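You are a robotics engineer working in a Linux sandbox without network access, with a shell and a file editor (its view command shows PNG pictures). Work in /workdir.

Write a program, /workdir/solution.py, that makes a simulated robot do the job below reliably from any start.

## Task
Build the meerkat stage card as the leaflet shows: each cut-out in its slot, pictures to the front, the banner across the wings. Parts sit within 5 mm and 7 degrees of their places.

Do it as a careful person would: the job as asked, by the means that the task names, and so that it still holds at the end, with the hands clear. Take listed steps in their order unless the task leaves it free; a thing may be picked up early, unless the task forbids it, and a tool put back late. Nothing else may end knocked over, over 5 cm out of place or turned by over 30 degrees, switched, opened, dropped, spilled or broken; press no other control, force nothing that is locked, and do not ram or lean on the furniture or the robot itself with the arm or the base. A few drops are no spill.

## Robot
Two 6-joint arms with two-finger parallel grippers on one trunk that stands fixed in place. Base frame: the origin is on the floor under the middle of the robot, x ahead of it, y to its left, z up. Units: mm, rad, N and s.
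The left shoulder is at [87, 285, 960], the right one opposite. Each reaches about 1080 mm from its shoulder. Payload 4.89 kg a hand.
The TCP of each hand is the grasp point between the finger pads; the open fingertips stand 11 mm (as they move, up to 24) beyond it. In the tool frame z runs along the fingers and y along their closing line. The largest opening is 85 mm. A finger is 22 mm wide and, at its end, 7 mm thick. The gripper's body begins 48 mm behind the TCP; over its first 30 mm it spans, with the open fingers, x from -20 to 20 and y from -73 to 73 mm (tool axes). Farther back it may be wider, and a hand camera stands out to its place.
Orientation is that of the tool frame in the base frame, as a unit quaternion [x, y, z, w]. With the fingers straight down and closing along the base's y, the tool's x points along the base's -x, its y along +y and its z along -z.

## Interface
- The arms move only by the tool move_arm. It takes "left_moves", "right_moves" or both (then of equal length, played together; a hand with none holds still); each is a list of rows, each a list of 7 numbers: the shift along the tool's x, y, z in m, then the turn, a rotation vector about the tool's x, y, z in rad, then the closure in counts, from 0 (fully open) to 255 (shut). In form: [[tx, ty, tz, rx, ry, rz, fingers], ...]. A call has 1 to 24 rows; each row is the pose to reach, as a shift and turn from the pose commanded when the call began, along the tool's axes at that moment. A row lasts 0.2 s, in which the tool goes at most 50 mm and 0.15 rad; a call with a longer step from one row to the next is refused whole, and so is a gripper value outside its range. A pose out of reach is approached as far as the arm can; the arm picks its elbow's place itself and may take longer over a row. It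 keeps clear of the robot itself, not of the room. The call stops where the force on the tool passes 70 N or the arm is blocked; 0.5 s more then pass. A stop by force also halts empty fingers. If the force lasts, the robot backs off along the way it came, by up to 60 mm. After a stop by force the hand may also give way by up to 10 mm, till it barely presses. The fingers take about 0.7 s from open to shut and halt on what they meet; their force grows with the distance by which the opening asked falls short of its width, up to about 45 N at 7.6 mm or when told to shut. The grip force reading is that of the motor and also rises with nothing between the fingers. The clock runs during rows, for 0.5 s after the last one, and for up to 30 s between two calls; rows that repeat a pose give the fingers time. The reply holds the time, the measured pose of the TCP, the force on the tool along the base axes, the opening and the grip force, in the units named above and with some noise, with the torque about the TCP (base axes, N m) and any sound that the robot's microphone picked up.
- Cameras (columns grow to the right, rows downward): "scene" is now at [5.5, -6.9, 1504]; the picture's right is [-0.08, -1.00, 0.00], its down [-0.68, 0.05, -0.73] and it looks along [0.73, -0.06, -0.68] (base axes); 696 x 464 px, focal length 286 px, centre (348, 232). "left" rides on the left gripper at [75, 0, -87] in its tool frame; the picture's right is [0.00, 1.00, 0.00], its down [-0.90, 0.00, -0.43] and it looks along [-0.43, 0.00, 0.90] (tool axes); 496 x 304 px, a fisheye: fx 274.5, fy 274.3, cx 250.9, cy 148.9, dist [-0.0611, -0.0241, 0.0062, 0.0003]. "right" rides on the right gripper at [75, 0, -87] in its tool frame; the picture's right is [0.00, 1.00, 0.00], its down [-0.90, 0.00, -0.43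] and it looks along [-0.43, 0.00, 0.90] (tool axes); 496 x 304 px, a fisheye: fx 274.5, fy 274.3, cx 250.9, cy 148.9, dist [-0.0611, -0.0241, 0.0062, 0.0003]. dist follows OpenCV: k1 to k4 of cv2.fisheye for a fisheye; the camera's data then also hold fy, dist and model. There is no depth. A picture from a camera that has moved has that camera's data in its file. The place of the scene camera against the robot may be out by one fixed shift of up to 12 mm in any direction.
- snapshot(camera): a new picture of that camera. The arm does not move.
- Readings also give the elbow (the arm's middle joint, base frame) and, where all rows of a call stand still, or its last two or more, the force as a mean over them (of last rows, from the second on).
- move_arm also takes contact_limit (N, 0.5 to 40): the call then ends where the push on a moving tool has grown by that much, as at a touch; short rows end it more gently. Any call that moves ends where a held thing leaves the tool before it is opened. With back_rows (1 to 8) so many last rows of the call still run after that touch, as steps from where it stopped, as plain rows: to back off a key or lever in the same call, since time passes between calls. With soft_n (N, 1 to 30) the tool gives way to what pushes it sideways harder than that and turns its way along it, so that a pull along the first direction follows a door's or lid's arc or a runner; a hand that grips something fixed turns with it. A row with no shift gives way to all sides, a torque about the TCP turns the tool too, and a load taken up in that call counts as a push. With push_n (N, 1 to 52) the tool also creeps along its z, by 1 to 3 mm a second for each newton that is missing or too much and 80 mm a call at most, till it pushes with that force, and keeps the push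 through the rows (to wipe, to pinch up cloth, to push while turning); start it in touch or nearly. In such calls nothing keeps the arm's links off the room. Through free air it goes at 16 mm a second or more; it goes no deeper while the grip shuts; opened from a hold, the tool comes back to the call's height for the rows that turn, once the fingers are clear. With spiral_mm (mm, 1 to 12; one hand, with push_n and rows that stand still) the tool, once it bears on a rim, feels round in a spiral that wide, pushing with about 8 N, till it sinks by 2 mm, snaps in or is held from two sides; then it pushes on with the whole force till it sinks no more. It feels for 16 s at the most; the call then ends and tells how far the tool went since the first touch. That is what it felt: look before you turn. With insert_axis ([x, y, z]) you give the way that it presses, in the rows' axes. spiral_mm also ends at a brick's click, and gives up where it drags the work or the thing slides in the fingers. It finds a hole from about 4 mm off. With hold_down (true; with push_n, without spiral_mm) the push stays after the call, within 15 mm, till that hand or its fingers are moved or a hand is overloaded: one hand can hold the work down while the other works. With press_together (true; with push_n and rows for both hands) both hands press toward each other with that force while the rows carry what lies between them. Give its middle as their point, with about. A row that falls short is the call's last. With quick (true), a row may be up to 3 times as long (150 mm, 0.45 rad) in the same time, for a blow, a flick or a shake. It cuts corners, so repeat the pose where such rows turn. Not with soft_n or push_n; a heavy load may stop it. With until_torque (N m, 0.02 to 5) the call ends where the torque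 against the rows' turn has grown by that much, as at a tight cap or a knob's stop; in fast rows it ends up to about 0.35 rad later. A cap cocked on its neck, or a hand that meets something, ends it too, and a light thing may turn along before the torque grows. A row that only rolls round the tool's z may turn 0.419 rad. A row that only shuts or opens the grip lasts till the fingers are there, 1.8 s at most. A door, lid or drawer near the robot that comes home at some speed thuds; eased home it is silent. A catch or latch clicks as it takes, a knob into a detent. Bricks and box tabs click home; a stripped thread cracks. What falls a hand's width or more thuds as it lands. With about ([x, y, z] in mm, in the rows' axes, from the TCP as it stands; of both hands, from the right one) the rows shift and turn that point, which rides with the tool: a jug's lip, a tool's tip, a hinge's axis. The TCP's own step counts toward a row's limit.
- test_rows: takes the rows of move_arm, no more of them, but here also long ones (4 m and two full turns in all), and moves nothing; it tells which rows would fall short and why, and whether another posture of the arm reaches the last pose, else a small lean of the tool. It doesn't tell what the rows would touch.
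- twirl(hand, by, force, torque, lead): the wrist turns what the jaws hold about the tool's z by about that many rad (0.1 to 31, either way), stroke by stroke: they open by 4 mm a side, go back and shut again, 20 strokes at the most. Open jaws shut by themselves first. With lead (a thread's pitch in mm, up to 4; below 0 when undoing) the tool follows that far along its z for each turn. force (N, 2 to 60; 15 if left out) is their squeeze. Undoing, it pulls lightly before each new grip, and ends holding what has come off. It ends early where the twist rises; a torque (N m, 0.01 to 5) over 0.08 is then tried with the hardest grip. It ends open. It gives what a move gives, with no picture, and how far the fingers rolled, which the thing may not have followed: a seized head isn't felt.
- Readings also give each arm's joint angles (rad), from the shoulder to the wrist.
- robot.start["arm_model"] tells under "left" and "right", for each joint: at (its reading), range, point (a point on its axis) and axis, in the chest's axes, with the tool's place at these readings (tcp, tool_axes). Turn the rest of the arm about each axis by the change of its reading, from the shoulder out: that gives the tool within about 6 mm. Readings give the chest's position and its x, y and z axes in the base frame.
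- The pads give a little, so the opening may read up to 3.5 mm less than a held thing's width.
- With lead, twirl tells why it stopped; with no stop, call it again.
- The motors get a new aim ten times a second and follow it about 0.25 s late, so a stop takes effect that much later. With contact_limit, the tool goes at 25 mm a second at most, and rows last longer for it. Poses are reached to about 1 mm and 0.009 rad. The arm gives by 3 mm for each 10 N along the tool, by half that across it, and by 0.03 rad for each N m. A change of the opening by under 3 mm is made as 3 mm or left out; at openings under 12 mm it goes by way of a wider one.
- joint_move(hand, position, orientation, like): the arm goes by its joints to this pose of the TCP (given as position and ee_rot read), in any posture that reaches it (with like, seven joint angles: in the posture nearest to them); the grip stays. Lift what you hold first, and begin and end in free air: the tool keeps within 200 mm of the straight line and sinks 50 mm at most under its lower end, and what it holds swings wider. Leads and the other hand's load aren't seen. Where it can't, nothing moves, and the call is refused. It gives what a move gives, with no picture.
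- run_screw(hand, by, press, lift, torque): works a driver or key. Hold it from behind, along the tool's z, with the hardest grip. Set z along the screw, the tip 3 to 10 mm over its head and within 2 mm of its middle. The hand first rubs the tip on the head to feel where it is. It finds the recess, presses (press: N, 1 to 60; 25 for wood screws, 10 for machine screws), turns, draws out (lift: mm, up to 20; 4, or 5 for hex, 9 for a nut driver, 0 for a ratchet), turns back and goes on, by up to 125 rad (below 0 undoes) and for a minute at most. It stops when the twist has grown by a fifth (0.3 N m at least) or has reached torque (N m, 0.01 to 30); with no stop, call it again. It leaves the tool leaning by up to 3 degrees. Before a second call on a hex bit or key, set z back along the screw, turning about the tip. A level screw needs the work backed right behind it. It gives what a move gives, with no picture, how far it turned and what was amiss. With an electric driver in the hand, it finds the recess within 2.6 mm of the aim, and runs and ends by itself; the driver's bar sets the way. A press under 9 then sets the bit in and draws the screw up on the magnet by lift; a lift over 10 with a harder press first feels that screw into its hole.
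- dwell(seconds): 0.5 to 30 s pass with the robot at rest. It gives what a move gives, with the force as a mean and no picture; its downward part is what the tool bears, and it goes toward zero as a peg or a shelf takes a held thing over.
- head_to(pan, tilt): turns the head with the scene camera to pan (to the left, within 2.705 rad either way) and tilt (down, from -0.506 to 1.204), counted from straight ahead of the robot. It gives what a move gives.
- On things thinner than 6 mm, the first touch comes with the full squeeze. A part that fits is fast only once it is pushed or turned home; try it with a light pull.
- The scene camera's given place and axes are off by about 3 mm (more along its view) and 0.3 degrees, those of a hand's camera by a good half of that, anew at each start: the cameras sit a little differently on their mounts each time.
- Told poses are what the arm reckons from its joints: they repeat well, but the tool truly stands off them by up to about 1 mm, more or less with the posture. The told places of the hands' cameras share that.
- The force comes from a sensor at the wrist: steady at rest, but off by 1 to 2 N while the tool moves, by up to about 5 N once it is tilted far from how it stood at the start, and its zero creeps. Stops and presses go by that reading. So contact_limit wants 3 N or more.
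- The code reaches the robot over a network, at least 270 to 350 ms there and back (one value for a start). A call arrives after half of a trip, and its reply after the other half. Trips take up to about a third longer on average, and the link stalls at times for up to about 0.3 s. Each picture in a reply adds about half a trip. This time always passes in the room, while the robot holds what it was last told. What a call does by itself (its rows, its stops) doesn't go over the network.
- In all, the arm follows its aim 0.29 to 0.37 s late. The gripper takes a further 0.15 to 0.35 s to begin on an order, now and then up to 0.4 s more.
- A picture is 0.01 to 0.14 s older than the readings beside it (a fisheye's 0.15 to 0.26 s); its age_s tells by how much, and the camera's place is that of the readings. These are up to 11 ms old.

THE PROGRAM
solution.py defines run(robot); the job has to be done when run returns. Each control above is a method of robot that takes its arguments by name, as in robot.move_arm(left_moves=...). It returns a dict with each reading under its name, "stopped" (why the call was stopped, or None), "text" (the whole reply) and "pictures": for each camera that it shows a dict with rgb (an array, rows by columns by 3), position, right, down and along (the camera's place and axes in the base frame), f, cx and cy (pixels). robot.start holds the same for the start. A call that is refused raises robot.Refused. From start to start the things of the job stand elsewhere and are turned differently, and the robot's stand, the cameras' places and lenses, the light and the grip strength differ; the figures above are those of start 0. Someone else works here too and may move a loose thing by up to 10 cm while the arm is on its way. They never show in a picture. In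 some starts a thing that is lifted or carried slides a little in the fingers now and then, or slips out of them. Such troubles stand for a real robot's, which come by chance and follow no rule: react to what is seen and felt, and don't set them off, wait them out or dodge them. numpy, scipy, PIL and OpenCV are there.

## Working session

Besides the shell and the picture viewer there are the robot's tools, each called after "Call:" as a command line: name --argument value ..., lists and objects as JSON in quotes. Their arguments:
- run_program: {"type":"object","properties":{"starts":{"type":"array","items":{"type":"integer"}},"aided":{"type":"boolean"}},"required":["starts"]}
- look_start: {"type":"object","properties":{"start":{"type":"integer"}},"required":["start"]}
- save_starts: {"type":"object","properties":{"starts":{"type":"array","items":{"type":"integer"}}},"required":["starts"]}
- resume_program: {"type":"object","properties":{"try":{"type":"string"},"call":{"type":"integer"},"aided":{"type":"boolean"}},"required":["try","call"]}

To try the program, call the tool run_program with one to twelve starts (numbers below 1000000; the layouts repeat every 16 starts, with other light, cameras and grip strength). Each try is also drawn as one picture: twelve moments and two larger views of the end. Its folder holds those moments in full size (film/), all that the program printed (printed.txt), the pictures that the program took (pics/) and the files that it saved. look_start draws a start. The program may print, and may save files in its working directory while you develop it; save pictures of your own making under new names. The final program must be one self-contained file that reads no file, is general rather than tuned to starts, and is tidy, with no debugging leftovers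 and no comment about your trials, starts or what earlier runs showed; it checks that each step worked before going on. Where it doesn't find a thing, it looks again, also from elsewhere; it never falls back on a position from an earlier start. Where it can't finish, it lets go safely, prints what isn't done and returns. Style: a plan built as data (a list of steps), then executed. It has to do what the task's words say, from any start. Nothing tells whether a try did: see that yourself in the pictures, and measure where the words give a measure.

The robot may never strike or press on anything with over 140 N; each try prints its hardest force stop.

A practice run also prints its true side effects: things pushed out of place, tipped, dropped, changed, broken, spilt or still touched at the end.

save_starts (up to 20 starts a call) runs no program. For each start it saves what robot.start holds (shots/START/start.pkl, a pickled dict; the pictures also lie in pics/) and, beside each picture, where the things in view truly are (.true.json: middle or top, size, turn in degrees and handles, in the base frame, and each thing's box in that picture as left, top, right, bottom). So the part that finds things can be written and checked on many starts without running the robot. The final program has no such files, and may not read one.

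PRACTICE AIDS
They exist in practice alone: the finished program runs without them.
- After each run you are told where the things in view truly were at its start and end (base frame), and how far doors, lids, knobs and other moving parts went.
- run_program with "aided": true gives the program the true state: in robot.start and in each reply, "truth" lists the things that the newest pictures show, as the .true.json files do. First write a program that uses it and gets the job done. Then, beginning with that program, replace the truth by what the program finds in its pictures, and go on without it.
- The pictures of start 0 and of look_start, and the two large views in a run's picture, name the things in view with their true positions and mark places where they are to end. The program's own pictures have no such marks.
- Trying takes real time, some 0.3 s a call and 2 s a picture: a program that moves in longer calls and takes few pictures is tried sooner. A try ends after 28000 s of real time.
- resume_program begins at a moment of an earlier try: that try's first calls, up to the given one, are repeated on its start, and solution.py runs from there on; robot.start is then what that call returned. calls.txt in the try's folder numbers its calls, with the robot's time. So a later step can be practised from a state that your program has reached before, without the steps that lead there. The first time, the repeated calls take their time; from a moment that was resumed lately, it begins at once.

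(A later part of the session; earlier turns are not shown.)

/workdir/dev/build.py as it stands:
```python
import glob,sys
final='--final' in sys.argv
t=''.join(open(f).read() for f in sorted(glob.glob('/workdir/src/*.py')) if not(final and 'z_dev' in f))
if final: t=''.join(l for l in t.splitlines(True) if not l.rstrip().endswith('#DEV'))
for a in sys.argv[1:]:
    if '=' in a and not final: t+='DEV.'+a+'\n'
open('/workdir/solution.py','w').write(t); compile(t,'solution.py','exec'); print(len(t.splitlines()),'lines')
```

```bash
cd /workdir && cat src/a_kit.py src/b_card.py
```

```text
"""Builds the meerkat stage card.

The plinth, the racks and the cut-outs are found by matching their outlines in
the pictures.  A plan of steps in the leaflet's order is then made and carried
out.  One hand carries a cut-out and sees it edge-on over its slot, the other
looks at its face; the last fraction of a millimetre is found by feel.

Units are mm, rad and N.  Poses are 4 x 4 matrices.  A flat thing's own frame
has u to the right, v up its face and n out of its face; a cut-out's origin is
in the middle of its shoulders, the plinth's and a rack's in the middle of the top.
"""
from collections import defaultdict
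from contextlib import suppress
from dataclasses import dataclass, field
from functools import cached_property, partial
from itertools import count, islice, product

import cv2
import numpy as np
from scipy.ndimage import gaussian_filter1d
from scipy.spatial.transform import Rotation


# ------------------------------------------------------------------ the kit

def mirrored(half):
    return [(-u, v) for u, v in half] + [(u, v) for u, v in half[::-1] if u]


@dataclass
class Shape:
    tab: float              # width of the tab
    tint: tuple             # log(red / green), log(blue / green), against the plinth's top
    figure: list            # outline of the coloured figure, clockwise
    margin: float = 0.0     # white card around the figure
    plain: bool = False     # its cut edges have about the colour of its face
    two_faced: bool = False  # its back looks like its face


THICKNESS = 3.0
TAB_DEPTH = 14.0
WING_NOTCH = 16.0
SHAPES = {
    "sky": Shape(90, (-0.30, 0.36), mirrored([(95, 0), (95, 106), (93, 110), (89, 112)])),
    "sun": Shape(16, (0.13, -0.78), mirrored([
        (13, 0), (13, 7), (6, 7), (6, 52), (13, 55), (19, 61), (22.3, 68.5), (23, 75), (21.5, 82),
        (17, 89.5), (11, 94), (4, 96.7)])),
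    "high dune": Shape(44, (0.34, -0.43), [
        (-45, 0), (-45, 40), (-40, 45), (-32, 49.5), (-22, 52), (-12, 50.5), (-2, 46), (10, 39),
        (22, 30), (34, 22.5), (45, 17.5), (45, 0)]),
    "low dune": Shape(38, (0.30, 0.08), [
        (-45, 0), (-45, 15.5), (-30, 21.5), (-15, 30), (0, 37), (10, 40), (22, 41.3), (34, 39),
        (45, 33), (45, 0)]),
    "tree": Shape(22, (-0.40, -0.33), [
        (-2, -1), (-1.5, 15), (-2, 30), (-5, 42), (-10, 54), (-16, 62), (-31, 62.3), (-33.5, 64.5),
        (-32, 69), (-22, 76), (-10, 80.5), (2, 81.7), (14, 80), (25, 74.5), (32, 68), (33.5, 64.5),
        (31, 62.3), (17, 62), (10, 52), (5, 40), (3, 30), (3.5, 15), (2, -1)], 2.5),
    "termite mound": Shape(26, (0.61, -0.08), [
        (-20.5, 0), (-21.3, 13), (-19, 20), (-12, 27.5), (-8.5, 33), (-7.7, 40), (-7.5, 52),
        (-5, 57.5), (0, 60), (3, 58.5), (4, 54), (4, 42), (6, 39.8), (12, 41), (14.5, 40),
        (15.5, 34), (14.5, 12), (15.5, 7.5), (21, 7), (21, 0)]),
    "trotting meerkat": Shape(30, (0.18, -0.19), [
        (-11.5, 3), (-8, 7), (-7.5, 12), (-11, 18), (-18, 22), (-20.5, 25.5), (-19, 27.5),
        (-10, 29.7), (-5, 28), (-3, 24), (8, 25), (13, 24), (16.5, 29), (17.5, 38), (15.5, 46.5),
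        (17.5, 48.5), (20.3, 44), (20.3, 32), (19, 24), (16.5, 18), (17.5, 4), (11, 3), (12, 8),
        (9, 12.5), (-2, 12.5), (-4, 7), (-8, 3)], 2.5),
    "standing meerkat": Shape(24, (0.18, -0.19), [
        (-19, 3), (-19, 8), (-16.5, 16), (-14, 26), (-13, 38), (-10, 50), (-6, 58), (-6, 64),
        (-7.5, 69), (-5, 73.5), (0, 75), (7, 72), (12, 71.5), (13, 68.5), (10, 65.5), (5, 63.5),
        (6, 55), (11, 49), (13.5, 43), (11, 40.5), (8, 42), (7, 30), (3.5, 23), (9, 19), (16, 15),
        (18.7, 9), (17, 3.5), (12, 2), (0, 3.7), (-14, 2.3)], 2.5),
    "meerkat pup": Shape(19, (0.18, -0.19), [
        (-14.3, 3), (-13, 8), (-8.5, 12.5), (-7.5, 20), (-6, 28), (-11, 34), (-10.5, 37), (-3, 37),
        (3, 35), (5.3, 30.5), (4.5, 26), (6.5, 13), (12, 8), (14, 3.5), (12, 2.5), (0, 3.3)], 2.5),
    "grass": Shape(28, (-0.17, -0.30), mirrored([
        (21, 0), (21, 7), (18, 13.5), (13.5, 18.5), (7, 20), (0, 22)])),
    "boulder": Shape(20, (-0.02, 0.13), mirrored([
        (18.5, 0), (18.2, 7), (15.5, 13), (11, 18), (5.5, 21), (0, 21.7)]), plain=True),
    "aloe": Shape(14, (-0.49, 0.10), mirrored([
        (15, 0), (15, 10), (18, 13), (18, 16.5), (15, 19), (11.5, 20), (12, 26), (9, 28), (4, 28),
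        (2.5, 32), (0, 33)])),
    "wing": Shape(30, (0.22, 0.71), mirrored([
        (21, 0), (16, 104), (12, 120), (5, 120), (2, 116), (2, 104)]), plain=True, two_faced=True),
    "banner": Shape(0, (-0.02, 0.11), mirrored([
        (105.5, -14), (107.5, -9), (107.5, 0), (112.5, 0), (112.5, -9), (114.5, -14), (124, -14),
        (124, 24)]), plain=True),
}

# The leaflet, in its order: the shape, its place on the plinth (u, v, height) and its turn.
LEAFLET = [
    ("sky", (0, 78, 0), 0), ("sun", (48, 50, 0), 0),
    ("high dune", (-48, 22, 0), 0), ("low dune", (48, 22, 0), 0),
    ("termite mound", (68, -6, 0), 0), ("tree", (-58, -6, 0), 0),
    ("trotting meerkat", (-56, -34, 0), 0), ("meerkat pup", (46, -34, 0), 0),
    ("standing meerkat", (0, -34, 0), 0),
    ("boulder", (-24, -64, 0), 0), ("aloe", (22, -64, 0), 0),
    ("grass", (-70, -64, 0), 0), ("grass", (70, -64, 0), 0),
    ("wing", (-110, -64, 0), np.pi / 2), ("wing", (110, -64, 0), -np.pi / 2),
    ("banner", (0, -64, 104), 0),
]
PLINTH_SIZE = (250, 190)
SLOT_BORDER = 3.0           # the printed frame of a slot stands out this far at its ends
RACK_SIZES = [(232, 272), (272, 165)]
BOARD_HEIGHT = 18.0
BACKDROP = (400, 300, 135)  # the leaflet: at most this wide and high, at least this far behind the plinth
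RACK_TINT = (0.10, -0.12)
PLINTH_TINT = (0.09, -0.21)
BACK_TINT = (-0.01, 0.07)    # of bare card


# ----------------------------------------------------------------- geometry

UP = np.array([0.0, 0.0, 1.0])
NOTHING = np.zeros((0, 3))


def unit(vectors):
    return vectors / np.linalg.norm(vectors, axis=-1, keepdims=True)


def turn(vector):
    return Rotation.from_rotvec(vector).as_matrix()


def turn_of(matrix):
    return Rotation.from_matrix(matrix[:3, :3]).as_rotvec()


def pose(position=(0, 0, 0), axes=np.eye(3)):
    result = np.eye(4)
    result[:3, :3], result[:3, 3] = axes, position
    return result


def shift(u=0.0, v=0.0, n=0.0, angle=0.0):
    """A shift along a frame's axes with a turn about the third."""
    return pose((u, v, n), turn((0, 0, angle)))


def small_move(x):
    """Three shifts in mm and three turns in mrad, as a pose."""
    return pose(x[:3], turn(np.asarray(x[3:6]) / 1000))


HALF_TURNS = turn(np.pi * np.eye(4, 3))     # about each axis, and none


def inverse(frame):
    return pose(-frame[:3, :3].T @ frame[:3, 3], frame[:3, :3].T)


def apply(frame, points):
    return np.asarray(points, float) @ frame[:3, :3].T + frame[:3, 3]


def lifted(frame, height):
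    return pose(height * UP) @ frame


def upright(u, v, height=0.0, angle=0.0):
    """A card standing on a level top, in the frame of that top."""
    return shift(u, v, height, angle) @ pose(axes=turn((np.pi / 2, 0, 0)))


def flat(points, n=0.0):
    return np.column_stack([points, np.broadcast_to(n, len(points))])


def rectangle(width, height, u=0.0, v=0.0):
    return [(u + a * width / 2, v + b * height / 2) for a, b in ((-1, -1), (-1, 1), (1, 1), (1, -1))]


def lattice(width, height):
    return flat(list(product(*[np.linspace(-a / 2, a / 2, round(a / 5)) for a in (width, height)])))


def edge_points(polygon, spacing, closed=True, inset=0.0):
    """Points along a clockwise outline, with their outward normals."""
    corners = np.array(polygon, float)
    points, normals = [], []
    for a, b in list(zip(corners, np.roll(corners, -1, 0)))[:None if closed else -1]:
        length = np.linalg.norm(b - a)
        along = (b - a) / length
        number = max(1, round((length - 2 * inset) / spacing))
        for k in range(number):
            points.append(a + along * (inset + (length - 2 * inset) * (k + 0.5) / number))
            normals.append((-along[1], along[0]))
    return np.array(points), np.array(normals)


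# ----------------------------------------------------------------- patterns

@dataclass
class Pattern:
    """What a flat thing looks like, in its own frame."""
    points: np.ndarray      # on its edges
    normals: np.ndarray     # outward, at these points
    inner: np.ndarray       # points that have its tint
    tint: tuple
    front: float = 0.0      # how far its face lies before its origin
    rim: np.ndarray = False  # the points where a cut edge in view adds to the outline
    dark: np.ndarray = False  # the points that lie on a dark line instead of an edge

    def seen_from(self, eye):
        """The edges in space; where a cut edge shows, the outline is that of the far face."""
        far = self.rim & (((eye[:2] - self.points) * self.normals).sum(1) > 0)
        return flat(self.points, np.where(far, -1, 1) * np.sign(eye[2]) * self.front)


def board_pattern(size, tint, slots=()):
    """A board's outline, with the middle lines of its slots and the ends of their printed frames."""
    edges, lines = [edge_points(rectangle(*size), 6, inset=2)], []
    for length, place in slots:
        def stroke(*ends):
            return edge_points(apply(place, flat(ends))[:, :2], 3, closed=False, inset=2)

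        end = length / 2 + SLOT_BORDER
        edges += [stroke((-end, -5), (-end, 5)), stroke((end, 5), (end, -5))]
        lines.append(stroke((-length / 2, 0), (length / 2, 0)))
    points, normals = map(np.vstack, zip(*edges, *lines))
    inner, _ = edge_points(rectangle(size[0] - 14, size[1] - 14), 20)
    return Pattern(points, normals, inner, tint, dark=np.arange(len(points)) >= sum(len(p) for p, _ in edges))


def plinth_pattern(empty):
    """The plinth with these entries of the leaflet still to be filled."""
    return board_pattern(PLINTH_SIZE, (0, 0), [(SHAPES[name].tab, shift(*place, angle))
                                               for name, place, angle in empty if SHAPES[name].tab])


BARE_PLINTH = board_pattern(PLINTH_SIZE, (0, 0))
PLINTH = plinth_pattern(LEAFLET)
RACKS = [board_pattern(size, RACK_TINT) for size in RACK_SIZES]


class Card:
    """What follows from a cut-out's shape: its area, its patterns and its grips."""
    CORNER = np.array([-130.0, -20.0])      # of the area's image, which has 2 pixels a mm

    def __init__(self, shape):
        self.shape = shape
        figure = np.array(shape.figure, float)
        self.area = coloured = self._filled(figure)
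        if shape.margin:
            foot = max(shape.tab / 2 + 4, np.abs(figure[figure[:, 1] < 10, 0]).max() + shape.margin)
            self.area = cv2.dilate(coloured, cv2.getStructuringElement(cv2.MORPH_ELLIPSE, (11, 11)))
            self.area[:40] = 0
            self.area |= self._filled(rectangle(2 * foot, 7, 0, 3.5))
        inner = self._cells(cv2.erode(coloured, np.ones((7, 7), np.uint8)), 2)
        inner = inner[inner[:, 1] > 3]
        inner = inner[::max(1, len(inner) // 40)]
        points, normals = edge_points(figure, max(1.5, cv2.arcLength(np.float32(figure), True) / 130))
        rim = np.full(len(points), shape.plain)

        def pattern(keep):
            return Pattern(points[keep], normals[keep], inner, shape.tint, THICKNESS / 2, rim[keep])

        self.standing = pattern(points[:, 1] > -0.1)
        if shape.tab:
            self.area = self.area | self._filled(rectangle(shape.tab, TAB_DEPTH, 0, -TAB_DEPTH / 2))
            corners = rectangle(shape.tab, TAB_DEPTH, 0, -TAB_DEPTH / 2)
            for k, spacing in ((0, 0.6), (2, 0.6), (3, 2.0)):
                side = edge_points([corners[k], corners[(k + 1) % 4]], spacing, closed=False, inset=2)
                points, normals = np.vstack([points, side[0]]), np.vstack([normals, side[1]])
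                rim = np.append(rim, np.ones(len(side[0]), bool))
        self.whole = pattern((np.abs(points[:, 1]) > 0.1) | (np.abs(points[:, 0]) > shape.tab / 2 + 1))
        self.cells = self._cells(self.area, 2)
        inside = self._cells(cv2.erode(self.area, np.ones((13, 13), np.uint8)), 1)
        self.inside = flat(inside[::1 + len(inside) // 1500])
        contour = cv2.findContours(self.area, cv2.RETR_EXTERNAL, cv2.CHAIN_APPROX_NONE)[0][0][:, 0]
        self.contour = contour / 2 + self.CORNER
        corners = cv2.approxPolyDP(np.float32(self.contour[::-1]), 0.6, True)[:, 0]
        points, normals = edge_points(corners, max(1.5, cv2.arcLength(corners, True) / 130))
        self.outline = Pattern(points, normals, inner, shape.tint if shape.two_faced else BACK_TINT,
                               THICKNESS / 2, True)
        self.cloud = flat(np.vstack([self._cells(self.area, 5), self.contour[::6]]))
        self.low, self.high = self.contour.min(0), self.contour.max(0)
        self.middle, self.size = np.append((self.low + self.high) / 2, 0), np.max(self.high - self.low)
        self.box = (self.middle[None], flat([(self.high - self.low) / 2], THICKNESS / 2))

    def _filled(self, polygon):
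        image = np.zeros((300, 520), np.uint8)
        return cv2.fillPoly(image, [np.int32(np.round((np.array(polygon) - self.CORNER) * 2))], 1)

    def _cells(self, image, spacing):
        rows, columns = np.nonzero(image[::2 * spacing, ::2 * spacing])
        return np.column_stack([columns, rows]) * spacing + self.CORNER

    def half_turns(self, frame):
        return [frame @ pose(self.middle, axes) @ pose(-self.middle) for axes in HALF_TURNS]

    def shows_face(self, camera, frame, margin=0.0):
        before = apply(inverse(frame), camera[:3, 3])[2]
        return (abs(before) if self.shape.two_faced else before) > margin

    def side_toward(self, camera, frame):
        return self.whole if self.shows_face(camera, frame) else self.outline

    def _face_grips(self, leans, areas, spacing, camera_sides):
        """Ways to take it by its faces: (merit, tool pose in the card's frame, width held)."""
        for lean in np.radians(leans):
            back, side = np.array([-np.sin(lean), np.cos(lean)]), np.array([np.cos(lean), np.sin(lean)])
            across, height = self.cells @ side, self.cells @ back
            for middle in np.arange(across.min() + 3, across.max() - 3, spacing * max(1, np.ptp(across) / 63)):
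                strip = np.sort(height[np.abs(across - middle) <= PAD_WIDTH / 2])[::-1]
                for area in areas:
                    if len(strip) <= area // 4:
                        break
                    tip = strip[area // 4]
                    if strip[0] - tip > 30 or height[np.abs(across - middle) < 45].max() - tip > 70:
                        break
                    tips = middle * side + tip * back
                    lever = abs((tips + 6 * back)[0])
                    merit = 2 * np.log(area / 300) - 1.5 * min(abs(lean), 1.25) - lever / 25
                    for camera_side in camera_sides(lean):
                        axes = tool_axes(np.append(camera_side * side, 0), np.append(-back, 0))
                        yield merit, pose(np.append(tips + tip_depth(THICKNESS) * back, 0), axes), THICKNESS

    def _edge_grips(self):
        """The same for two opposite edges, with the open fingertips poised just short of them."""
        for angle in np.radians(np.arange(0, 180, 10)):
            closing, side = np.array([np.cos(angle), np.sin(angle)]), np.array([-np.sin(angle), np.cos(angle)])
            span, across = self.contour @ closing, self.contour @ side
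            for middle in np.linspace(across.min() - 3, across.max() + 3, int(min(np.ptp(across) / 4 + 3, 28))):
                pad, near = (np.abs(across - middle) <= PAD_WIDTH / 2 + margin for margin in (0, 3))
                low, high = span[pad].min(), span[pad].max()
                contacts = [across[pad & (np.abs(span - end) < 0.7)] for end in (low, high)]
                overlap = min(map(max, contacts)) - max(map(min, contacts))
                if high - low > WIDE - PLAY - 4 or np.ptp(span[near]) > high - low + 1 or overlap < 0:
                    continue
                merit = min(overlap, 12) / 8 - abs(middle - self.cells.mean(0) @ side) / 40 - 4
                tips = np.append(middle * side + (low + high) / 2 * closing, 0)
                for face, camera_side, tilt in product((1, -1), (1, -1), (0, 0.5, -0.5)):
                    axes = tool_axes(np.append(camera_side * side, 0), face * UP) @ turn((0, tilt, 0))
                    poised = shift(n=-POISE - tip_depth(high - low + PLAY))
                    yield merit - abs(tilt), pose(tips, axes) @ poised, high - low

    @cached_property
    def grips(self):
        """For the card upright, the best first; a leaning hand has its camera on the upper side."""
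        grips = self._face_grips(range(-70, 71, 10), (130, 200, 300, 450), 3,
                                 lambda lean: (1, -1) if abs(lean) < 0.3 else (np.sign(lean),))
        return sorted(grips, key=lambda entry: -entry[0])

    @cached_property
    def grips_all_round(self):
        grips = self._face_grips(range(-180, 180, 20), (130, 300), 6, lambda lean: (1, -1))
        return sorted([*grips, *self._edge_grips()], key=lambda entry: -entry[0])


CARDS = {name: Card(shape) for name, shape in SHAPES.items()}


# ------------------------------------------------------- the hand and the arm

PLAY = 10.0                                 # the fingers open this much wider than what they go round
POISE = 2.5                                 # before a grip on edges, the tips wait this far from the card's middle
WIDE, NARROW, SHUT = 85.0, THICKNESS + PLAY, 0.0
PAD_WIDTH = 22.0
CAMERA = pose((75, 0, -87), turn((0, -np.radians(25.5), 0)) @ turn((0, 0, np.pi / 2)))
FINGERS_DOWN = np.diag([-1.0, 1.0, -1.0])


def tool_axes(x, z):
    return np.column_stack([x, np.cross(z, x), z])


def tip_depth(gap):
    """How far the fingertips stand beyond the TCP: they swing on links."""
    return np.sqrt(57.5 ** 2 - (gap / 2 - 5.5) ** 2) - 33.2


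def hand_boxes(gap):
    """The hand as boxes in the tool frame: their middles and half sizes."""
    pad, tip = gap / 2, tip_depth(gap)
    swing = np.radians(39 - 46 * gap / WIDE)
    crank = np.array([30.6 + 31.7 * np.cos(swing), -83.5 + 31.7 * np.sin(swing)])
    knuckle, hinge = np.array([pad + 25.5, tip - 51]), np.array([pad + 7.5, tip - 44.5])
    half = [((0, pad + 3.7, tip - 4), (11, 3.7, 4)), ((0, pad + 6.3, tip - 24), (11, 6.3, 17))]
    for a, b, width, thickness in ((hinge, knuckle, 13, 4.5), (knuckle, crank, 13, 4.5),
                                   (hinge, (13, -77), 19.5, 6), (crank, (30, -84), 14, 6)):
        half += [((0, *point), (width, thickness, 5)) for point in np.linspace(a, b, 5)]
    boxes = half + [((x, -y, z), size) for (x, y, z), size in half]
    boxes += [((0, 0, -80), (19, 43, 15)), ((0, 0, -122), (39, 43, 34)), ((0, 0, -230), (58, 58, 76)),
              ((-42, 0, -104), (15, 18, 20)), ((66, 0, -98), (30, 20, 22))]
    return tuple(np.array(column, float) for column in zip(*boxes))


def hand_cloud(tool, gap):
    """Points all over the hand, in the frame in which the tool pose is given."""
    points = []
    for middle, half in zip(*hand_boxes(gap)):
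        sizes = np.ceil(2 * half / (6 if half.min() < 18 else 18)).astype(int) + 1
        grid = np.stack(np.meshgrid(*[np.linspace(-1, 1, size) for size in sizes]), -1).reshape(-1, 3)
        points.append(middle + half * grid[np.abs(grid).max(1) == 1])
    return apply(tool, np.vstack(points))


def clearance(frame, boxes, points, floor=-np.inf):
    """The least distance of boxes, given in a frame, from the points and from a level floor."""
    middles, halves = boxes
    least = min(40, (apply(frame, middles)[:, 2] - halves @ np.abs(frame[2, :3])).min() - floor)
    local = apply(inverse(frame), points)
    local = local[((local > (middles - halves).min(0) - least) & (local < (middles + halves).max(0) + least)).all(1)]
    if not len(local):
        return least
    squares = sum(np.maximum(np.abs(local[:, k, None] - middles[:, k]) - halves[:, k], 0) ** 2 for k in range(3))
    return min(least, np.sqrt(squares.min()))


def attitude(tool):
    """A tool's lean from straight down (a level rotation vector) and its roll."""
    axis = np.cross(UP, -tool[:3, 2])
    lean = axis / np.sinc(np.arccos(np.clip(-tool[2, 2], -1, 1)) / np.pi)
    rest = turn(-lean) @ tool[:3, :3] @ FINGERS_DOWN
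    return np.array([lean[0], lean[1], np.arctan2(rest[1, 0], rest[0, 0])])


def line(start, goal, stride):
    """Tool poses from start (left out) to goal; the roll never passes half a turn."""
    a, b = attitude(start), attitude(goal)
    way = goal[:3, 3] - start[:3, 3]
    rows = np.ceil(max(np.linalg.norm(way) / stride, (np.linalg.norm((b - a)[:2]) + abs(b[2] - a[2])) / 0.13, 1))
    poses = []
    for share in np.arange(1, rows + 1) / rows:
        x, y, roll = a + share * (b - a)
        poses.append(pose(start[:3, 3] + share * way, turn((x, y, 0)) @ turn((0, 0, roll)) @ FINGERS_DOWN))
    return poses


def looking_at(target, heading, elevation, distance):
    """The tool pose from which the hand's camera looks at a point."""
    along = turn((0, 0, np.radians(heading))) @ turn((0, np.radians(elevation), 0))
    camera = pose(target - distance * along[:, 0], along[:, [1, 2, 0]])
    return camera @ inverse(CAMERA)


class Linkage:
    """Where an arm's joints are for a tool pose, by the arm's model."""

    def __init__(self, start, side):
        model = start["arm_model"][side]
        point, across = np.array(model["point"]), np.array(model["axis"][1])
        fingers = np.array(model["tool_axes"][2])
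        wrist = point[6] + fingers * ((point[5] - point[6]) @ fingers)
        self.base = point[0] + start["chest position"]
        self.offset = (wrist - point[0]) @ across
        self.upper, self.fore = (np.linalg.norm(np.cross(point[b] - point[a], across)) for a, b in ((1, 3), (3, 4)))
        self.inset = (wrist - point[4]) @ across
        self.knuckle = np.linalg.norm(wrist - point[5])
        self.hand = np.linalg.norm(model["tcp"] - wrist)

    def _wrist(self, tool):
        """The wrist's two crossings of axes, from the shoulder, and the elbow's axis; None near a singularity."""
        wrist = tool[:3, 3] - self.hand * tool[:3, 2] - self.base
        if np.hypot(*wrist[:2]) < 1.5 * abs(self.offset) or abs(attitude(tool)[2]) > np.radians(130):
            return None
        heading = np.arctan2(wrist[1], wrist[0]) - np.arcsin(self.offset / np.hypot(*wrist[:2]))
        across = np.array([-np.sin(heading), np.cos(heading), 0.0])
        knuckle = np.cross(tool[:3, 2], across)
        if np.linalg.norm(knuckle) < 0.3:
            return None
        return wrist, wrist - self.knuckle * knuckle / np.linalg.norm(knuckle), across

    def reach(self, tool):
        """How far the pose lies within the arm's reach."""
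        if self._wrist(tool) is None:
            return -np.inf
        _, knuckle, across = self._wrist(tool)
        return self.upper + self.fore - np.linalg.norm(knuckle - self.offset * across)

    def spine(self, tool):
        """Points along the middles of the links and the joints' housings, from the hand's root to the elbow."""
        if self._wrist(tool) is None:
            return apply(tool, [(0, 0, -self.hand)])
        wrist, knuckle, across = self._wrist(tool)
        end = knuckle - self.offset * across
        span = np.linalg.norm(end)
        rise = np.arccos(np.clip((span ** 2 + self.upper ** 2 - self.fore ** 2) / (2 * span * self.upper), -1, 1))
        elbow = turn(-rise * across) @ end * self.upper / span + (self.offset - self.inset) * across
        cuff = knuckle - self.inset * across
        links = [(wrist + 100 * tool[:3, 2], wrist - 40 * tool[:3, 2]), (wrist, 1.5 * knuckle - 0.5 * wrist),
                 (knuckle, 1.3 * cuff - 0.3 * knuckle), (cuff, elbow)]
        return self.base + np.vstack([np.linspace(a, b, 10) for a, b in links])
```

```bash
cd /workdir && cp -r src dev/src_bak4 && python3 dev/build.py --final && grep -n DEV solution.py; awk 'length>120{print FILENAME": "FNR": "length}' solution.py; cat src/c_view.py
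```

```text
1754 lines
solution.py: 532: 121
solution.py: 831: 129


# ------------------------------------------------------------------- vision

def tint_of(colours):
    return np.log((colours[..., ::2] + 8) / (colours[..., 1:2] + 8))


class View:
    """A picture, the place of its camera and the things that may block the sight."""

    def __init__(self, picture, mount=np.eye(4), white=(0, 0), blockers=NOTHING):
        axes = np.column_stack([picture[name] for name in ("right", "down", "along")])
        self.frame = pose(picture["position"], Rotation.from_matrix(axes).as_matrix()) @ mount
        self.focal = np.array([picture["f"], picture.get("fy", picture["f"])])
        self.centre = np.array([picture["cx"], picture["cy"]])
        self.fisheye = picture.get("dist")
        self.image = np.float32(picture["rgb"])
        self.white, self.blockers = np.array(white), blockers

    def project(self, points):
        """The pixels of points that are given in the camera's frame."""
        side = np.hypot(points[..., 0], points[..., 1]) + 1e-9
        angle = np.minimum(np.arctan2(side, points[..., 2]), 1.3)
        if self.fisheye is None:
            radius = np.tan(angle)
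        else:
            radius = angle * np.polyval([*self.fisheye[::-1], 1], angle ** 2)
        return points[..., :2] * (radius / side)[..., None] * self.focal + self.centre

    def pixels(self, points):
        return self.project(apply(inverse(self.frame), points))

    def shows(self, pixels, border=2):
        size = np.array(self.image.shape[1::-1]) - 1
        inside = ((pixels > border) & (pixels < size - border)).all(-1)
        if self.fisheye is not None:
            inside &= np.linalg.norm(pixels - self.centre, axis=-1) < 0.49 * size[0] - border
        return inside

    def colours(self, pixels):
        return cv2.remap(self.image, np.float32(pixels), None, cv2.INTER_CUBIC).clip(0, None)

    def free_range(self, known):
        """For each pixel, how far the sight reaches before it meets one of the known points."""
        ranges = np.float32(5000 * self.shows(np.dstack(np.indices(self.image.shape[:2])[::-1])))
        points = np.vstack([known, self.blockers])
        spots = zip(np.linalg.norm(points - self.frame[:3, 3], axis=1), np.int32(np.round(self.pixels(points))).tolist())
        for span, pixel in sorted(spots, reverse=True):
            cv2.circle(ranges, pixel, round(min(3.5 * self.focal[0] / span, 30)), span, -1)
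        return ranges


def edges_in(colours):
    """Squared, a slope tells an edge's direction whichever side is the brighter."""
    slope = cv2.Sobel(colours, -1, 1, 0) + 1j * cv2.Sobel(colours, -1, 0, 1)
    return (slope ** 2).sum(2) / ((np.abs(slope) ** 2).sum(2) + 60 ** 2)


def likeness(tints, tint):
    return np.exp(-((tints - np.float32(tint)) ** 2).sum(-1) / (2 * 0.2 ** 2))


def strangeness(views, surfaces):
    """For the pixels of each view, from -1 to 1: how unlike it is to the surface behind it, given by its outline."""
    labels = np.zeros((len(views), *views[0].image.shape[:2]), np.uint8)
    for (image, view), (label, outline) in product(zip(labels, views), enumerate(surfaces, 1)):
        cv2.fillPoly(image, [np.int32(np.round(view.pixels(outline)))], label)
    images = np.array([cv2.GaussianBlur(view.image, None, 0.8) for view in views])
    colours = np.concatenate([tint_of(images) / 0.09, np.log(images.sum(3, keepdims=True) + 24) / 0.4], 3)
    result = np.zeros(labels.shape, np.float32)
    for label in np.unique(labels[labels > 0]):
        own = colours[labels == label]
        result[labels == label] = 1 - 2 * np.exp(-0.5 * ((own - np.median(own, 0)) ** 2).sum(1))
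    return result


def hidden(eye, points, blockers):
    """Which points have a blocker in the line of sight."""
    distance = np.linalg.norm(points - eye, axis=1)
    others = np.float32(blockers - eye)
    along = others @ np.float32((points - eye) / distance[:, None]).T
    aside = (others ** 2).sum(1)[:, None] - along ** 2
    return ((aside < 4.5 ** 2) & (along > 25) & (along < distance - 1)).any(0)


def right_side(view, card, frame, blockers):
    """About -1 to 1: whether a view has the side of the card that it should; the face has a tint or dark lines."""
    points, eye = apply(frame, card.inside), view.frame[:3, 3]
    pixels = view.pixels(points)
    pixels = pixels[view.shows(pixels) & ~hidden(eye, points, np.vstack([view.blockers, blockers]))]
    facing = unit(eye - points.mean(0)) @ frame[:3, 2]
    if len(pixels) < 60 or abs(facing) < 0.3 or card.shape.two_faced:
        return 0.0
    brightness = np.log(cv2.GaussianBlur(view.image.sum(2), None, 0.6) + 24)
    lines = cv2.morphologyEx(brightness, cv2.MORPH_BLACKHAT, np.ones((4, 4)))
    lines = cv2.remap(lines, np.float32(pixels[None]), None, cv2.INTER_LINEAR)
    tints = tint_of(view.colours(pixels[None])) - view.white
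    printed = min(5 * (np.quantile(lines, 0.96) - np.median(lines)) - 0.25, 0.3)
    return np.sign(facing) * (printed + np.mean(likeness(tints, card.whole.tint) - likeness(tints, BACK_TINT)))


@dataclass
class Match:
    frame: np.ndarray
    score: float


class Sweep:
    """Pictures drawn onto parallel planes of a frame, to slide patterns over them."""

    def __init__(self, views, frame, low, high, spacing, depths=(0.0,)):
        self.frame, self.low, self.spacing, self.depths = frame, np.array(low), spacing, depths
        grid = np.stack(np.meshgrid(*[np.arange(a, b, spacing) for a, b in zip(low, high)]), -1)
        self.edges = np.zeros((len(depths), *grid.shape[:2]), np.complex64)
        self.tints = np.zeros((*self.edges.shape, 2), np.float32)
        for k, depth in enumerate(depths):
            points = apply(frame, np.dstack([grid, np.full(grid.shape[:2], depth)]))
            seen = np.full(grid.shape[:2], 1e-6, np.float32)
            for view in views:
                pixels = view.pixels(points)
                shown, colours = view.shows(pixels), view.colours(pixels)
                self.edges[k] += shown * edges_in(colours)
                self.tints[k] += shown[..., None] * (tint_of(colours) - view.white)
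                seen += shown
            self.edges[k] /= np.maximum(seen, 0.6 * len(views))
            self.tints[k] /= seen[..., None]

    def forget(self, pattern, frame):
        """Wipes out a thing that has been found, so that its like can be found too."""
        u, _, depth = apply(inverse(self.frame), frame[:3, 3])
        columns = self.low[0] + self.spacing * np.arange(self.edges.shape[2])
        near = np.ix_(np.abs(self.depths - depth) < 14, np.arange(self.edges.shape[1]),
                      np.abs(columns - u) < np.abs(pattern.points[:, 0]).max() + 3)
        self.edges[near], self.tints[near] = 0, np.inf

    def best(self, pattern, angles=(0.0,), rows=None, tint_weight=0.5):
        """The best place of the pattern; rows bounds its v."""
        alike = likeness(self.tints, pattern.tint)
        best = Match(self.frame, -np.inf)
        for angle in angles:
            spin = np.exp(1j * angle)
            cells = [np.round((group @ (1, 1j)) * spin / self.spacing) for group in (pattern.points, pattern.inner)]
            cells = [np.column_stack([group.real, group.imag]).astype(int) for group in cells]
            first = -np.vstack(cells).min(0)
            last = self.edges.shape[:0:-1] - np.vstack(cells).max(0)
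            if rows is not None:
                bounds = np.round((np.array(rows) - self.low[1]) / self.spacing).astype(int)
                first[1], last[1] = max(first[1], bounds[0]), min(last[1], bounds[1] + 1)
            if (last <= first).any():
                continue

            def under(volume, cell):
                return volume[:, first[1] + cell[1]:last[1] + cell[1], first[0] + cell[0]:last[0] + cell[0]]

            ways = np.complex64(np.conj((pattern.normals @ (1, 1j)) * spin) ** 2)
            score = sum((under(self.edges, cell) * way).real for cell, way in zip(cells[0], ways)) / len(ways)
            if tint_weight:
                score += tint_weight * (sum(under(alike, cell) for cell in cells[1]) / len(cells[1]) - 0.5)
            k, row, column = np.unravel_index(score.argmax(), score.shape)
            if score.max() > best.score:
                u, v = self.low + (first + (column, row)) * self.spacing
                best = Match(self.frame @ shift(u, v, self.depths[k] - pattern.front, angle), score.max())
        return best


def search_near(views, pattern, frame, window, angles, spacing=1.5, depths=(0.0,), tint_weight=0.5):
    """Slides and turns a pattern in its plane, by up to window from a guessed frame."""
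    spun = np.concatenate([(pattern.points @ (1, 1j)) * np.exp(1j * angle) for angle in angles])
    low = np.array([spun.real.min(), spun.imag.min()]) - window
    high = np.array([spun.real.max(), spun.imag.max()]) + window
    sweep = Sweep(views, frame, low, high, spacing, np.add(depths, pattern.front))
    return sweep.best(pattern, angles, tint_weight=tint_weight)


def varied(scores, turns, middles):
    """Orders tries by their scores, without near doubles and less well where many crowd together."""
    order = np.argsort(-scores)[:8000]
    kinds = np.hstack([middles / 12, 1.5 * turns[:, :, 1], 1.5 * turns[:, :, 2]])[order]
    order = order[np.sort(np.unique(np.round(kinds), axis=0, return_index=True)[1])]
    crowds = defaultdict(count)
    rivals = [next(crowds[tuple(spot)]) for spot in np.round(middles[order, :2] / 50).tolist()]
    return order[np.argsort(0.05 * np.log1p(rivals) - scores[order])]


@dataclass
class Scenery:
    """What is known to be in the pictures."""
    known: np.ndarray       # points whose edges and colours are explained
    solid: np.ndarray       # points that only block the sight
    surfaces: list          # outlines of plain surfaces, the lowest first
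    ground: object          # gives the height of what lies under points


class Space:
    """The unexplained edges and colours of several views, gathered in a box, to find a card in any pose."""
    CELLS = 1200000
    TRIES = 200000

    def __init__(self, views, card, low, high, scenery):
        self.card, self.low = card, low
        self.spacing = max(2.0, np.cbrt(np.prod(high - low) / self.CELLS))
        self.eyes = np.array([view.frame[:3, 3] for view in views])
        axes = [np.arange(a, b, self.spacing, np.float32) for a, b in zip(low, high)]
        grid = np.stack(np.meshgrid(*axes, indexing="ij"), -1)
        self.size, self.points = grid.shape[:3], grid.reshape(-1, 3)
        self.heights = self.points[:, 2] - scenery.ground(self.points)
        self.edges = np.zeros((len(self.points), 3, 3), np.float32)     # d @ edges @ d: support for a tangent d
        self.tints = np.zeros((len(self.points), len(views), 2), np.float32)    # likeness to the back, the face
        self.filled = np.zeros(len(self.points), np.float32)                    # how far the views agree on that
        strange = strangeness(views, scenery.surfaces)
        seen = sum(self._gather(k, view, strange[k], scenery) for k, view in enumerate(views))
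        total = np.float32(0.6 * seen + 0.4 * len(views))
        self.edges /= total[:, None, None]
        self.filled /= total
        self.edges[self.heights < -2] = -0.4 * np.eye(3)
        shell = ((self.points < low + self.spacing / 2) | (self.points >= high - self.spacing)).any(1)
        self.edges[shell], self.tints[shell], self.filled[shell] = -0.1 * np.eye(3), 0, 0

    def _gather(self, k, view, strange, scenery):
        """Adds a view, and tells how much it counts at each point."""
        pixels = np.float32(view.pixels(self.points)).reshape(self.size[0], -1, 2)
        rays = self.points - self.eyes[k]
        to_known, to_solid = (cv2.remap(view.free_range(points), pixels, None, cv2.INTER_NEAREST).ravel()
                              - np.linalg.norm(rays, axis=1) for points in (scenery.known, scenery.solid))
        unexplained = (to_solid > 0) & (to_known > 1000)
        weight = 0.6 * ((to_solid > 0) & (to_known > 2)) + 0.4 * unexplained
        edges, tints = edges_in(view.image), tint_of(view.image) - view.white
        back, face = (np.float32(likeness(tints, side.tint)) for side in (self.card.outline, self.card.whole))
        maps = cv2.GaussianBlur(np.float32(np.dstack([edges.real, edges.imag, back, face])), None, 1.0)
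        values = cv2.remap(maps, pixels, None, cv2.INTER_LINEAR).reshape(-1, 4) * weight[:, None]
        self.filled += unexplained * cv2.remap(np.maximum(strange, face - 1.4), pixels, None, cv2.INTER_LINEAR).ravel()
        self.tints[:, k], edges = values[:, 2:], values[:, 0] - 1j * values[:, 1]
        active = np.abs(edges) > 0.03
        right = unit(np.cross(view.frame[:3, 1], rays[active]))
        across = np.complex64((right + 1j * np.cross(unit(rays[active]), right)) * np.sqrt(edges[active, None]))
        self.edges[active] -= (across[:, :, None] * across[:, None]).real
        return weight

    def _cells(self, points, turns, places):
        cells = np.rint((points @ turns.transpose(0, 2, 1) + (places - self.low)[:, None]) / self.spacing)
        return np.ravel_multi_index(np.moveaxis(cells.astype(int), -1, 0), self.size, mode="clip")

    def _likeness(self, cells, turns, places):
        """Of these cells to that side of the card which each view has."""
        facing = np.einsum("nvi,ni->nv", unit(self.eyes - places[:, None]), turns[:, :, 2])
        back, face = self.tints[cells].mean(1).transpose(2, 0, 1)
        return (facing * np.where(facing > 0, face, -back)).mean(1)

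    def support(self, turns, places, thinning=1):
        """How well each of these frames of the card agrees with the views, and with resting on something."""
        def along(pattern):
            cells = self._cells(flat(pattern.points[::thinning]), turns, places)
            tangents = np.float32(np.cross(UP, flat(pattern.normals[::thinning])) @ turns.transpose(0, 2, 1))
            return cells, np.einsum("npi,npij,npj->n", tangents, self.edges[cells], tangents) / cells.shape[1]

        outline = self.card.outline
        rim, edges = along(outline)
        if self.card.shape.margin:
            edges += 0.7 * along(self.card.whole)[1].clip(0)
        inner, around = (self._cells(flat(points), turns, places) for points in (
            outline.inner[::thinning], (outline.points + 6 * outline.normals)[::3 * thinning]))
        return (edges + 0.4 * self._likeness(inner, turns, places) - 0.32 * self._likeness(around, turns, places)
                + 0.3 * self.filled[inner].mean(1) - 0.09 * self.filled[around].mean(1)
                - 0.008 * (self.heights[rim].min(1) - 3).clip(0, 10))

    def support_of(self, frame):
        return self.support(frame[None, :3, :3], frame[None, :3, 3])[0]

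    def guesses(self):
        """Lays the card against strong edges at random, and shakes the best tries into place."""
        random = np.random.default_rng(0)
        points, normals = flat(self.card.outline.points), flat(self.card.outline.normals)
        tangents, middle = np.cross(UP, normals), self.card.middle
        radius = np.linalg.norm(points - middle, axis=1).mean()
        promise = (self.edges ** 2).sum((1, 2)) * (self.heights > -2) * self.tints.max(2).mean(1)
        strong = np.argsort(-promise * np.exp(2 * self.filled))[:20000]
        strengths, directions = np.linalg.eigh(self.edges[strong])
        weights = np.float64(strengths[:, 2].clip(1e-3)) ** 3
        seeds = random.choice(len(strong), self.TRIES, p=weights / weights.sum())
        own = random.choice(len(points), self.TRIES)
        along = directions[seeds, :, 2] * random.choice((-1, 1), (self.TRIES, 1))
        face = random.normal(size=along.shape) * np.where(random.random((self.TRIES, 1)) < 0.25, (0.01, 0.01, 1), 1)
        face = unit(np.cross(along, np.cross(along, face)))
        turns = (along[:, :, None] * tangents[own, None] + face[:, :, None] * UP
                 + np.cross(along, face)[:, :, None] * normals[own, None])
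        places = self.points[strong[seeds]] - np.einsum("nij,nj->ni", turns, points[own])
        scores = np.hstack([self.support(*batch, 4) for batch in zip(np.split(turns, 40), np.split(places, 40))])
        for age, (number, size) in enumerate(np.geomspace((2000, 3), (24, 0.4), 60)):
            if age % 15 == 14:
                flipped = (turns[:, None] @ HALF_TURNS).reshape(-1, 3, 3)
                turns, places = flipped, (places + turns @ middle).repeat(4, 0) - flipped @ middle
                scores = self.support(turns, places, 2)
            best = varied(scores, turns, places + turns @ middle)[:int(number)].repeat(8)
            own = random.choice(len(points), len(best))
            shape = (2, len(best), 1)       # now and then it rolls round one of its edges, or slides along it
            bold = random.normal(0, 0.4 * radius, shape) * (random.random(shape) < 0.25) * tangents[own]
            spin, slide = (random.normal(0, 0.7 * size, bold.shape) + bold) * (np.arange(len(best)) % 8 > 0)[:, None]
            pivots = places[best] + np.einsum("nij,nj->ni", turns[best], points[own] + slide)
            turns = turns[best] @ turn(spin / radius)
            places = pivots - np.einsum("nij,nj->ni", turns, points[own])
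            scores = self.support(turns, places, 2)
            best = scores.reshape(-1, 8).argmax(1) + np.arange(0, len(scores), 8)
            turns, places, scores = turns[best], places[best], scores[best]
        return [pose(places[k], turns[k]) for k in varied(scores, turns, places + turns @ middle)]


def degrees(limit, step):
    return np.radians(np.arange(-limit, limit + step / 2, step))


class Marks:
    """Where a view has the edges of a pattern, looked for within some pixels of a guess."""

    def __init__(self, view, camera, pattern, frame, reach, blockers):
        self.view = view
        points = pattern.seen_from(apply(inverse(frame), camera[:3, 3]))
        local = inverse(camera) @ frame
        pixels = view.project(apply(local, points))
        shown = view.shows(pixels, reach + 3)
        shown[shown] = ~hidden(camera[:3, 3], apply(frame, points[shown]), np.vstack([view.blockers, blockers]))
        self.points, self.normals, pixels = points[shown], flat(pattern.normals[shown]), pixels[shown]
        along = view.project(apply(local, self.points + np.cross(UP, self.normals))) - pixels
        self.across = along[:, ::-1] * (1, -1) / np.linalg.norm(along, axis=1, keepdims=True)
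        self.pixels, self.found = pixels, np.zeros(len(pixels), bool)
        if len(pixels):
            steps = np.arange(-reach - 2, reach + 2.01, 0.5)
            profile = view.colours(pixels[:, None] + steps[:, None] * self.across[:, None])
            slope = np.linalg.norm(gaussian_filter1d(profile, 1.2, axis=1, order=1, mode="nearest"), axis=2)
            valley = gaussian_filter1d(profile.sum(2), 3, axis=1, order=2, mode="nearest")
            slope = np.where(np.broadcast_to(pattern.dark, shown.shape)[shown, None], valley, slope)
            before, here, after = slope[:, 3:-5], slope[:, 4:-4], slope[:, 5:-3]
            peaks = here * (here >= before) * (here > after) * np.exp(-0.5 * (steps[4:-4] / reach) ** 2)
            at = np.arange(len(pixels)), peaks.argmax(1)
            self.found = peaks[at] > 2
            fraction = (before[at] - after[at]) / np.minimum(before[at] - 2 * here[at] + after[at], -1e-6)
            self.pixels = pixels + (steps[4:-4][at[1]] + 0.25 * fraction.clip(-1, 1))[:, None] * self.across

    def misfit(self, local, growth):
        pixels = self.view.project(apply(local, self.points + growth * self.normals))
        return ((pixels - self.pixels) * self.across).sum(1)[self.found]


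def fit(views, pattern, frame, spread, reaches=(4, 2.5, 1.5), mount_spread=np.zeros(6), blockers=NOTHING):
    """Draws a pattern onto the edges in the views.

    The pattern may be a list, with one for each view.  spread tells how far the frame may be off (mm and mrad), mount_spread the
    same of the camera.  Returns the match, scored by the share of the edges in
    sight that agree with it, and the camera's correction.
    """
    scale = np.concatenate([spread, mount_spread, [0.4]])
    free = np.flatnonzero(scale)
    patterns = pattern if isinstance(pattern, list) else [pattern] * len(views)
    x = np.zeros(13)

    def misfit(x):
        thing, mount = frame @ small_move(x[:6]), small_move(x[6:12])
        return np.concatenate([m.misfit(inverse(m.view.frame @ mount) @ thing, x[12]) for m in marks])

    for reach in reaches:
        marks = [Marks(view, view.frame @ small_move(x[6:12]), pattern, frame @ small_move(x[:6]), reach, blockers)
                 for view, pattern in zip(views, patterns)]
        errors = misfit(x)
        slopes = np.column_stack([misfit(x + 0.01 * step) - errors for step in np.diag(scale)[free]]) / 0.01
        for _ in range(4):
            weighted = slopes.T / (1 + (3 * errors / reach) ** 2)
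            x[free] -= scale[free] * np.linalg.solve(weighted @ slopes + np.eye(len(free)),
                                                     weighted @ errors + x[free] / scale[free])
            errors = misfit(x)
    in_sight = np.vstack([m.normals[:, :2] for m in marks]) ** 2
    agreeing = in_sight[np.concatenate([m.found for m in marks])][np.abs(errors) < 1]
    overall = len(agreeing) / max(len(in_sight), 0.12 * len(patterns[0].points))
    each_way = (agreeing.sum(0) + 5 * overall) / (in_sight.sum(0) + 5)
    return Match(frame @ small_move(x[:6]), min(overall, *each_way)), small_move(x[6:12])


def levelled(frame, height=None):
    """A board's frame laid level."""
    return shift(*frame[:2, 3], frame[2, 3] if height is None else height, np.arctan2(frame[1, 0], frame[0, 0]))
```

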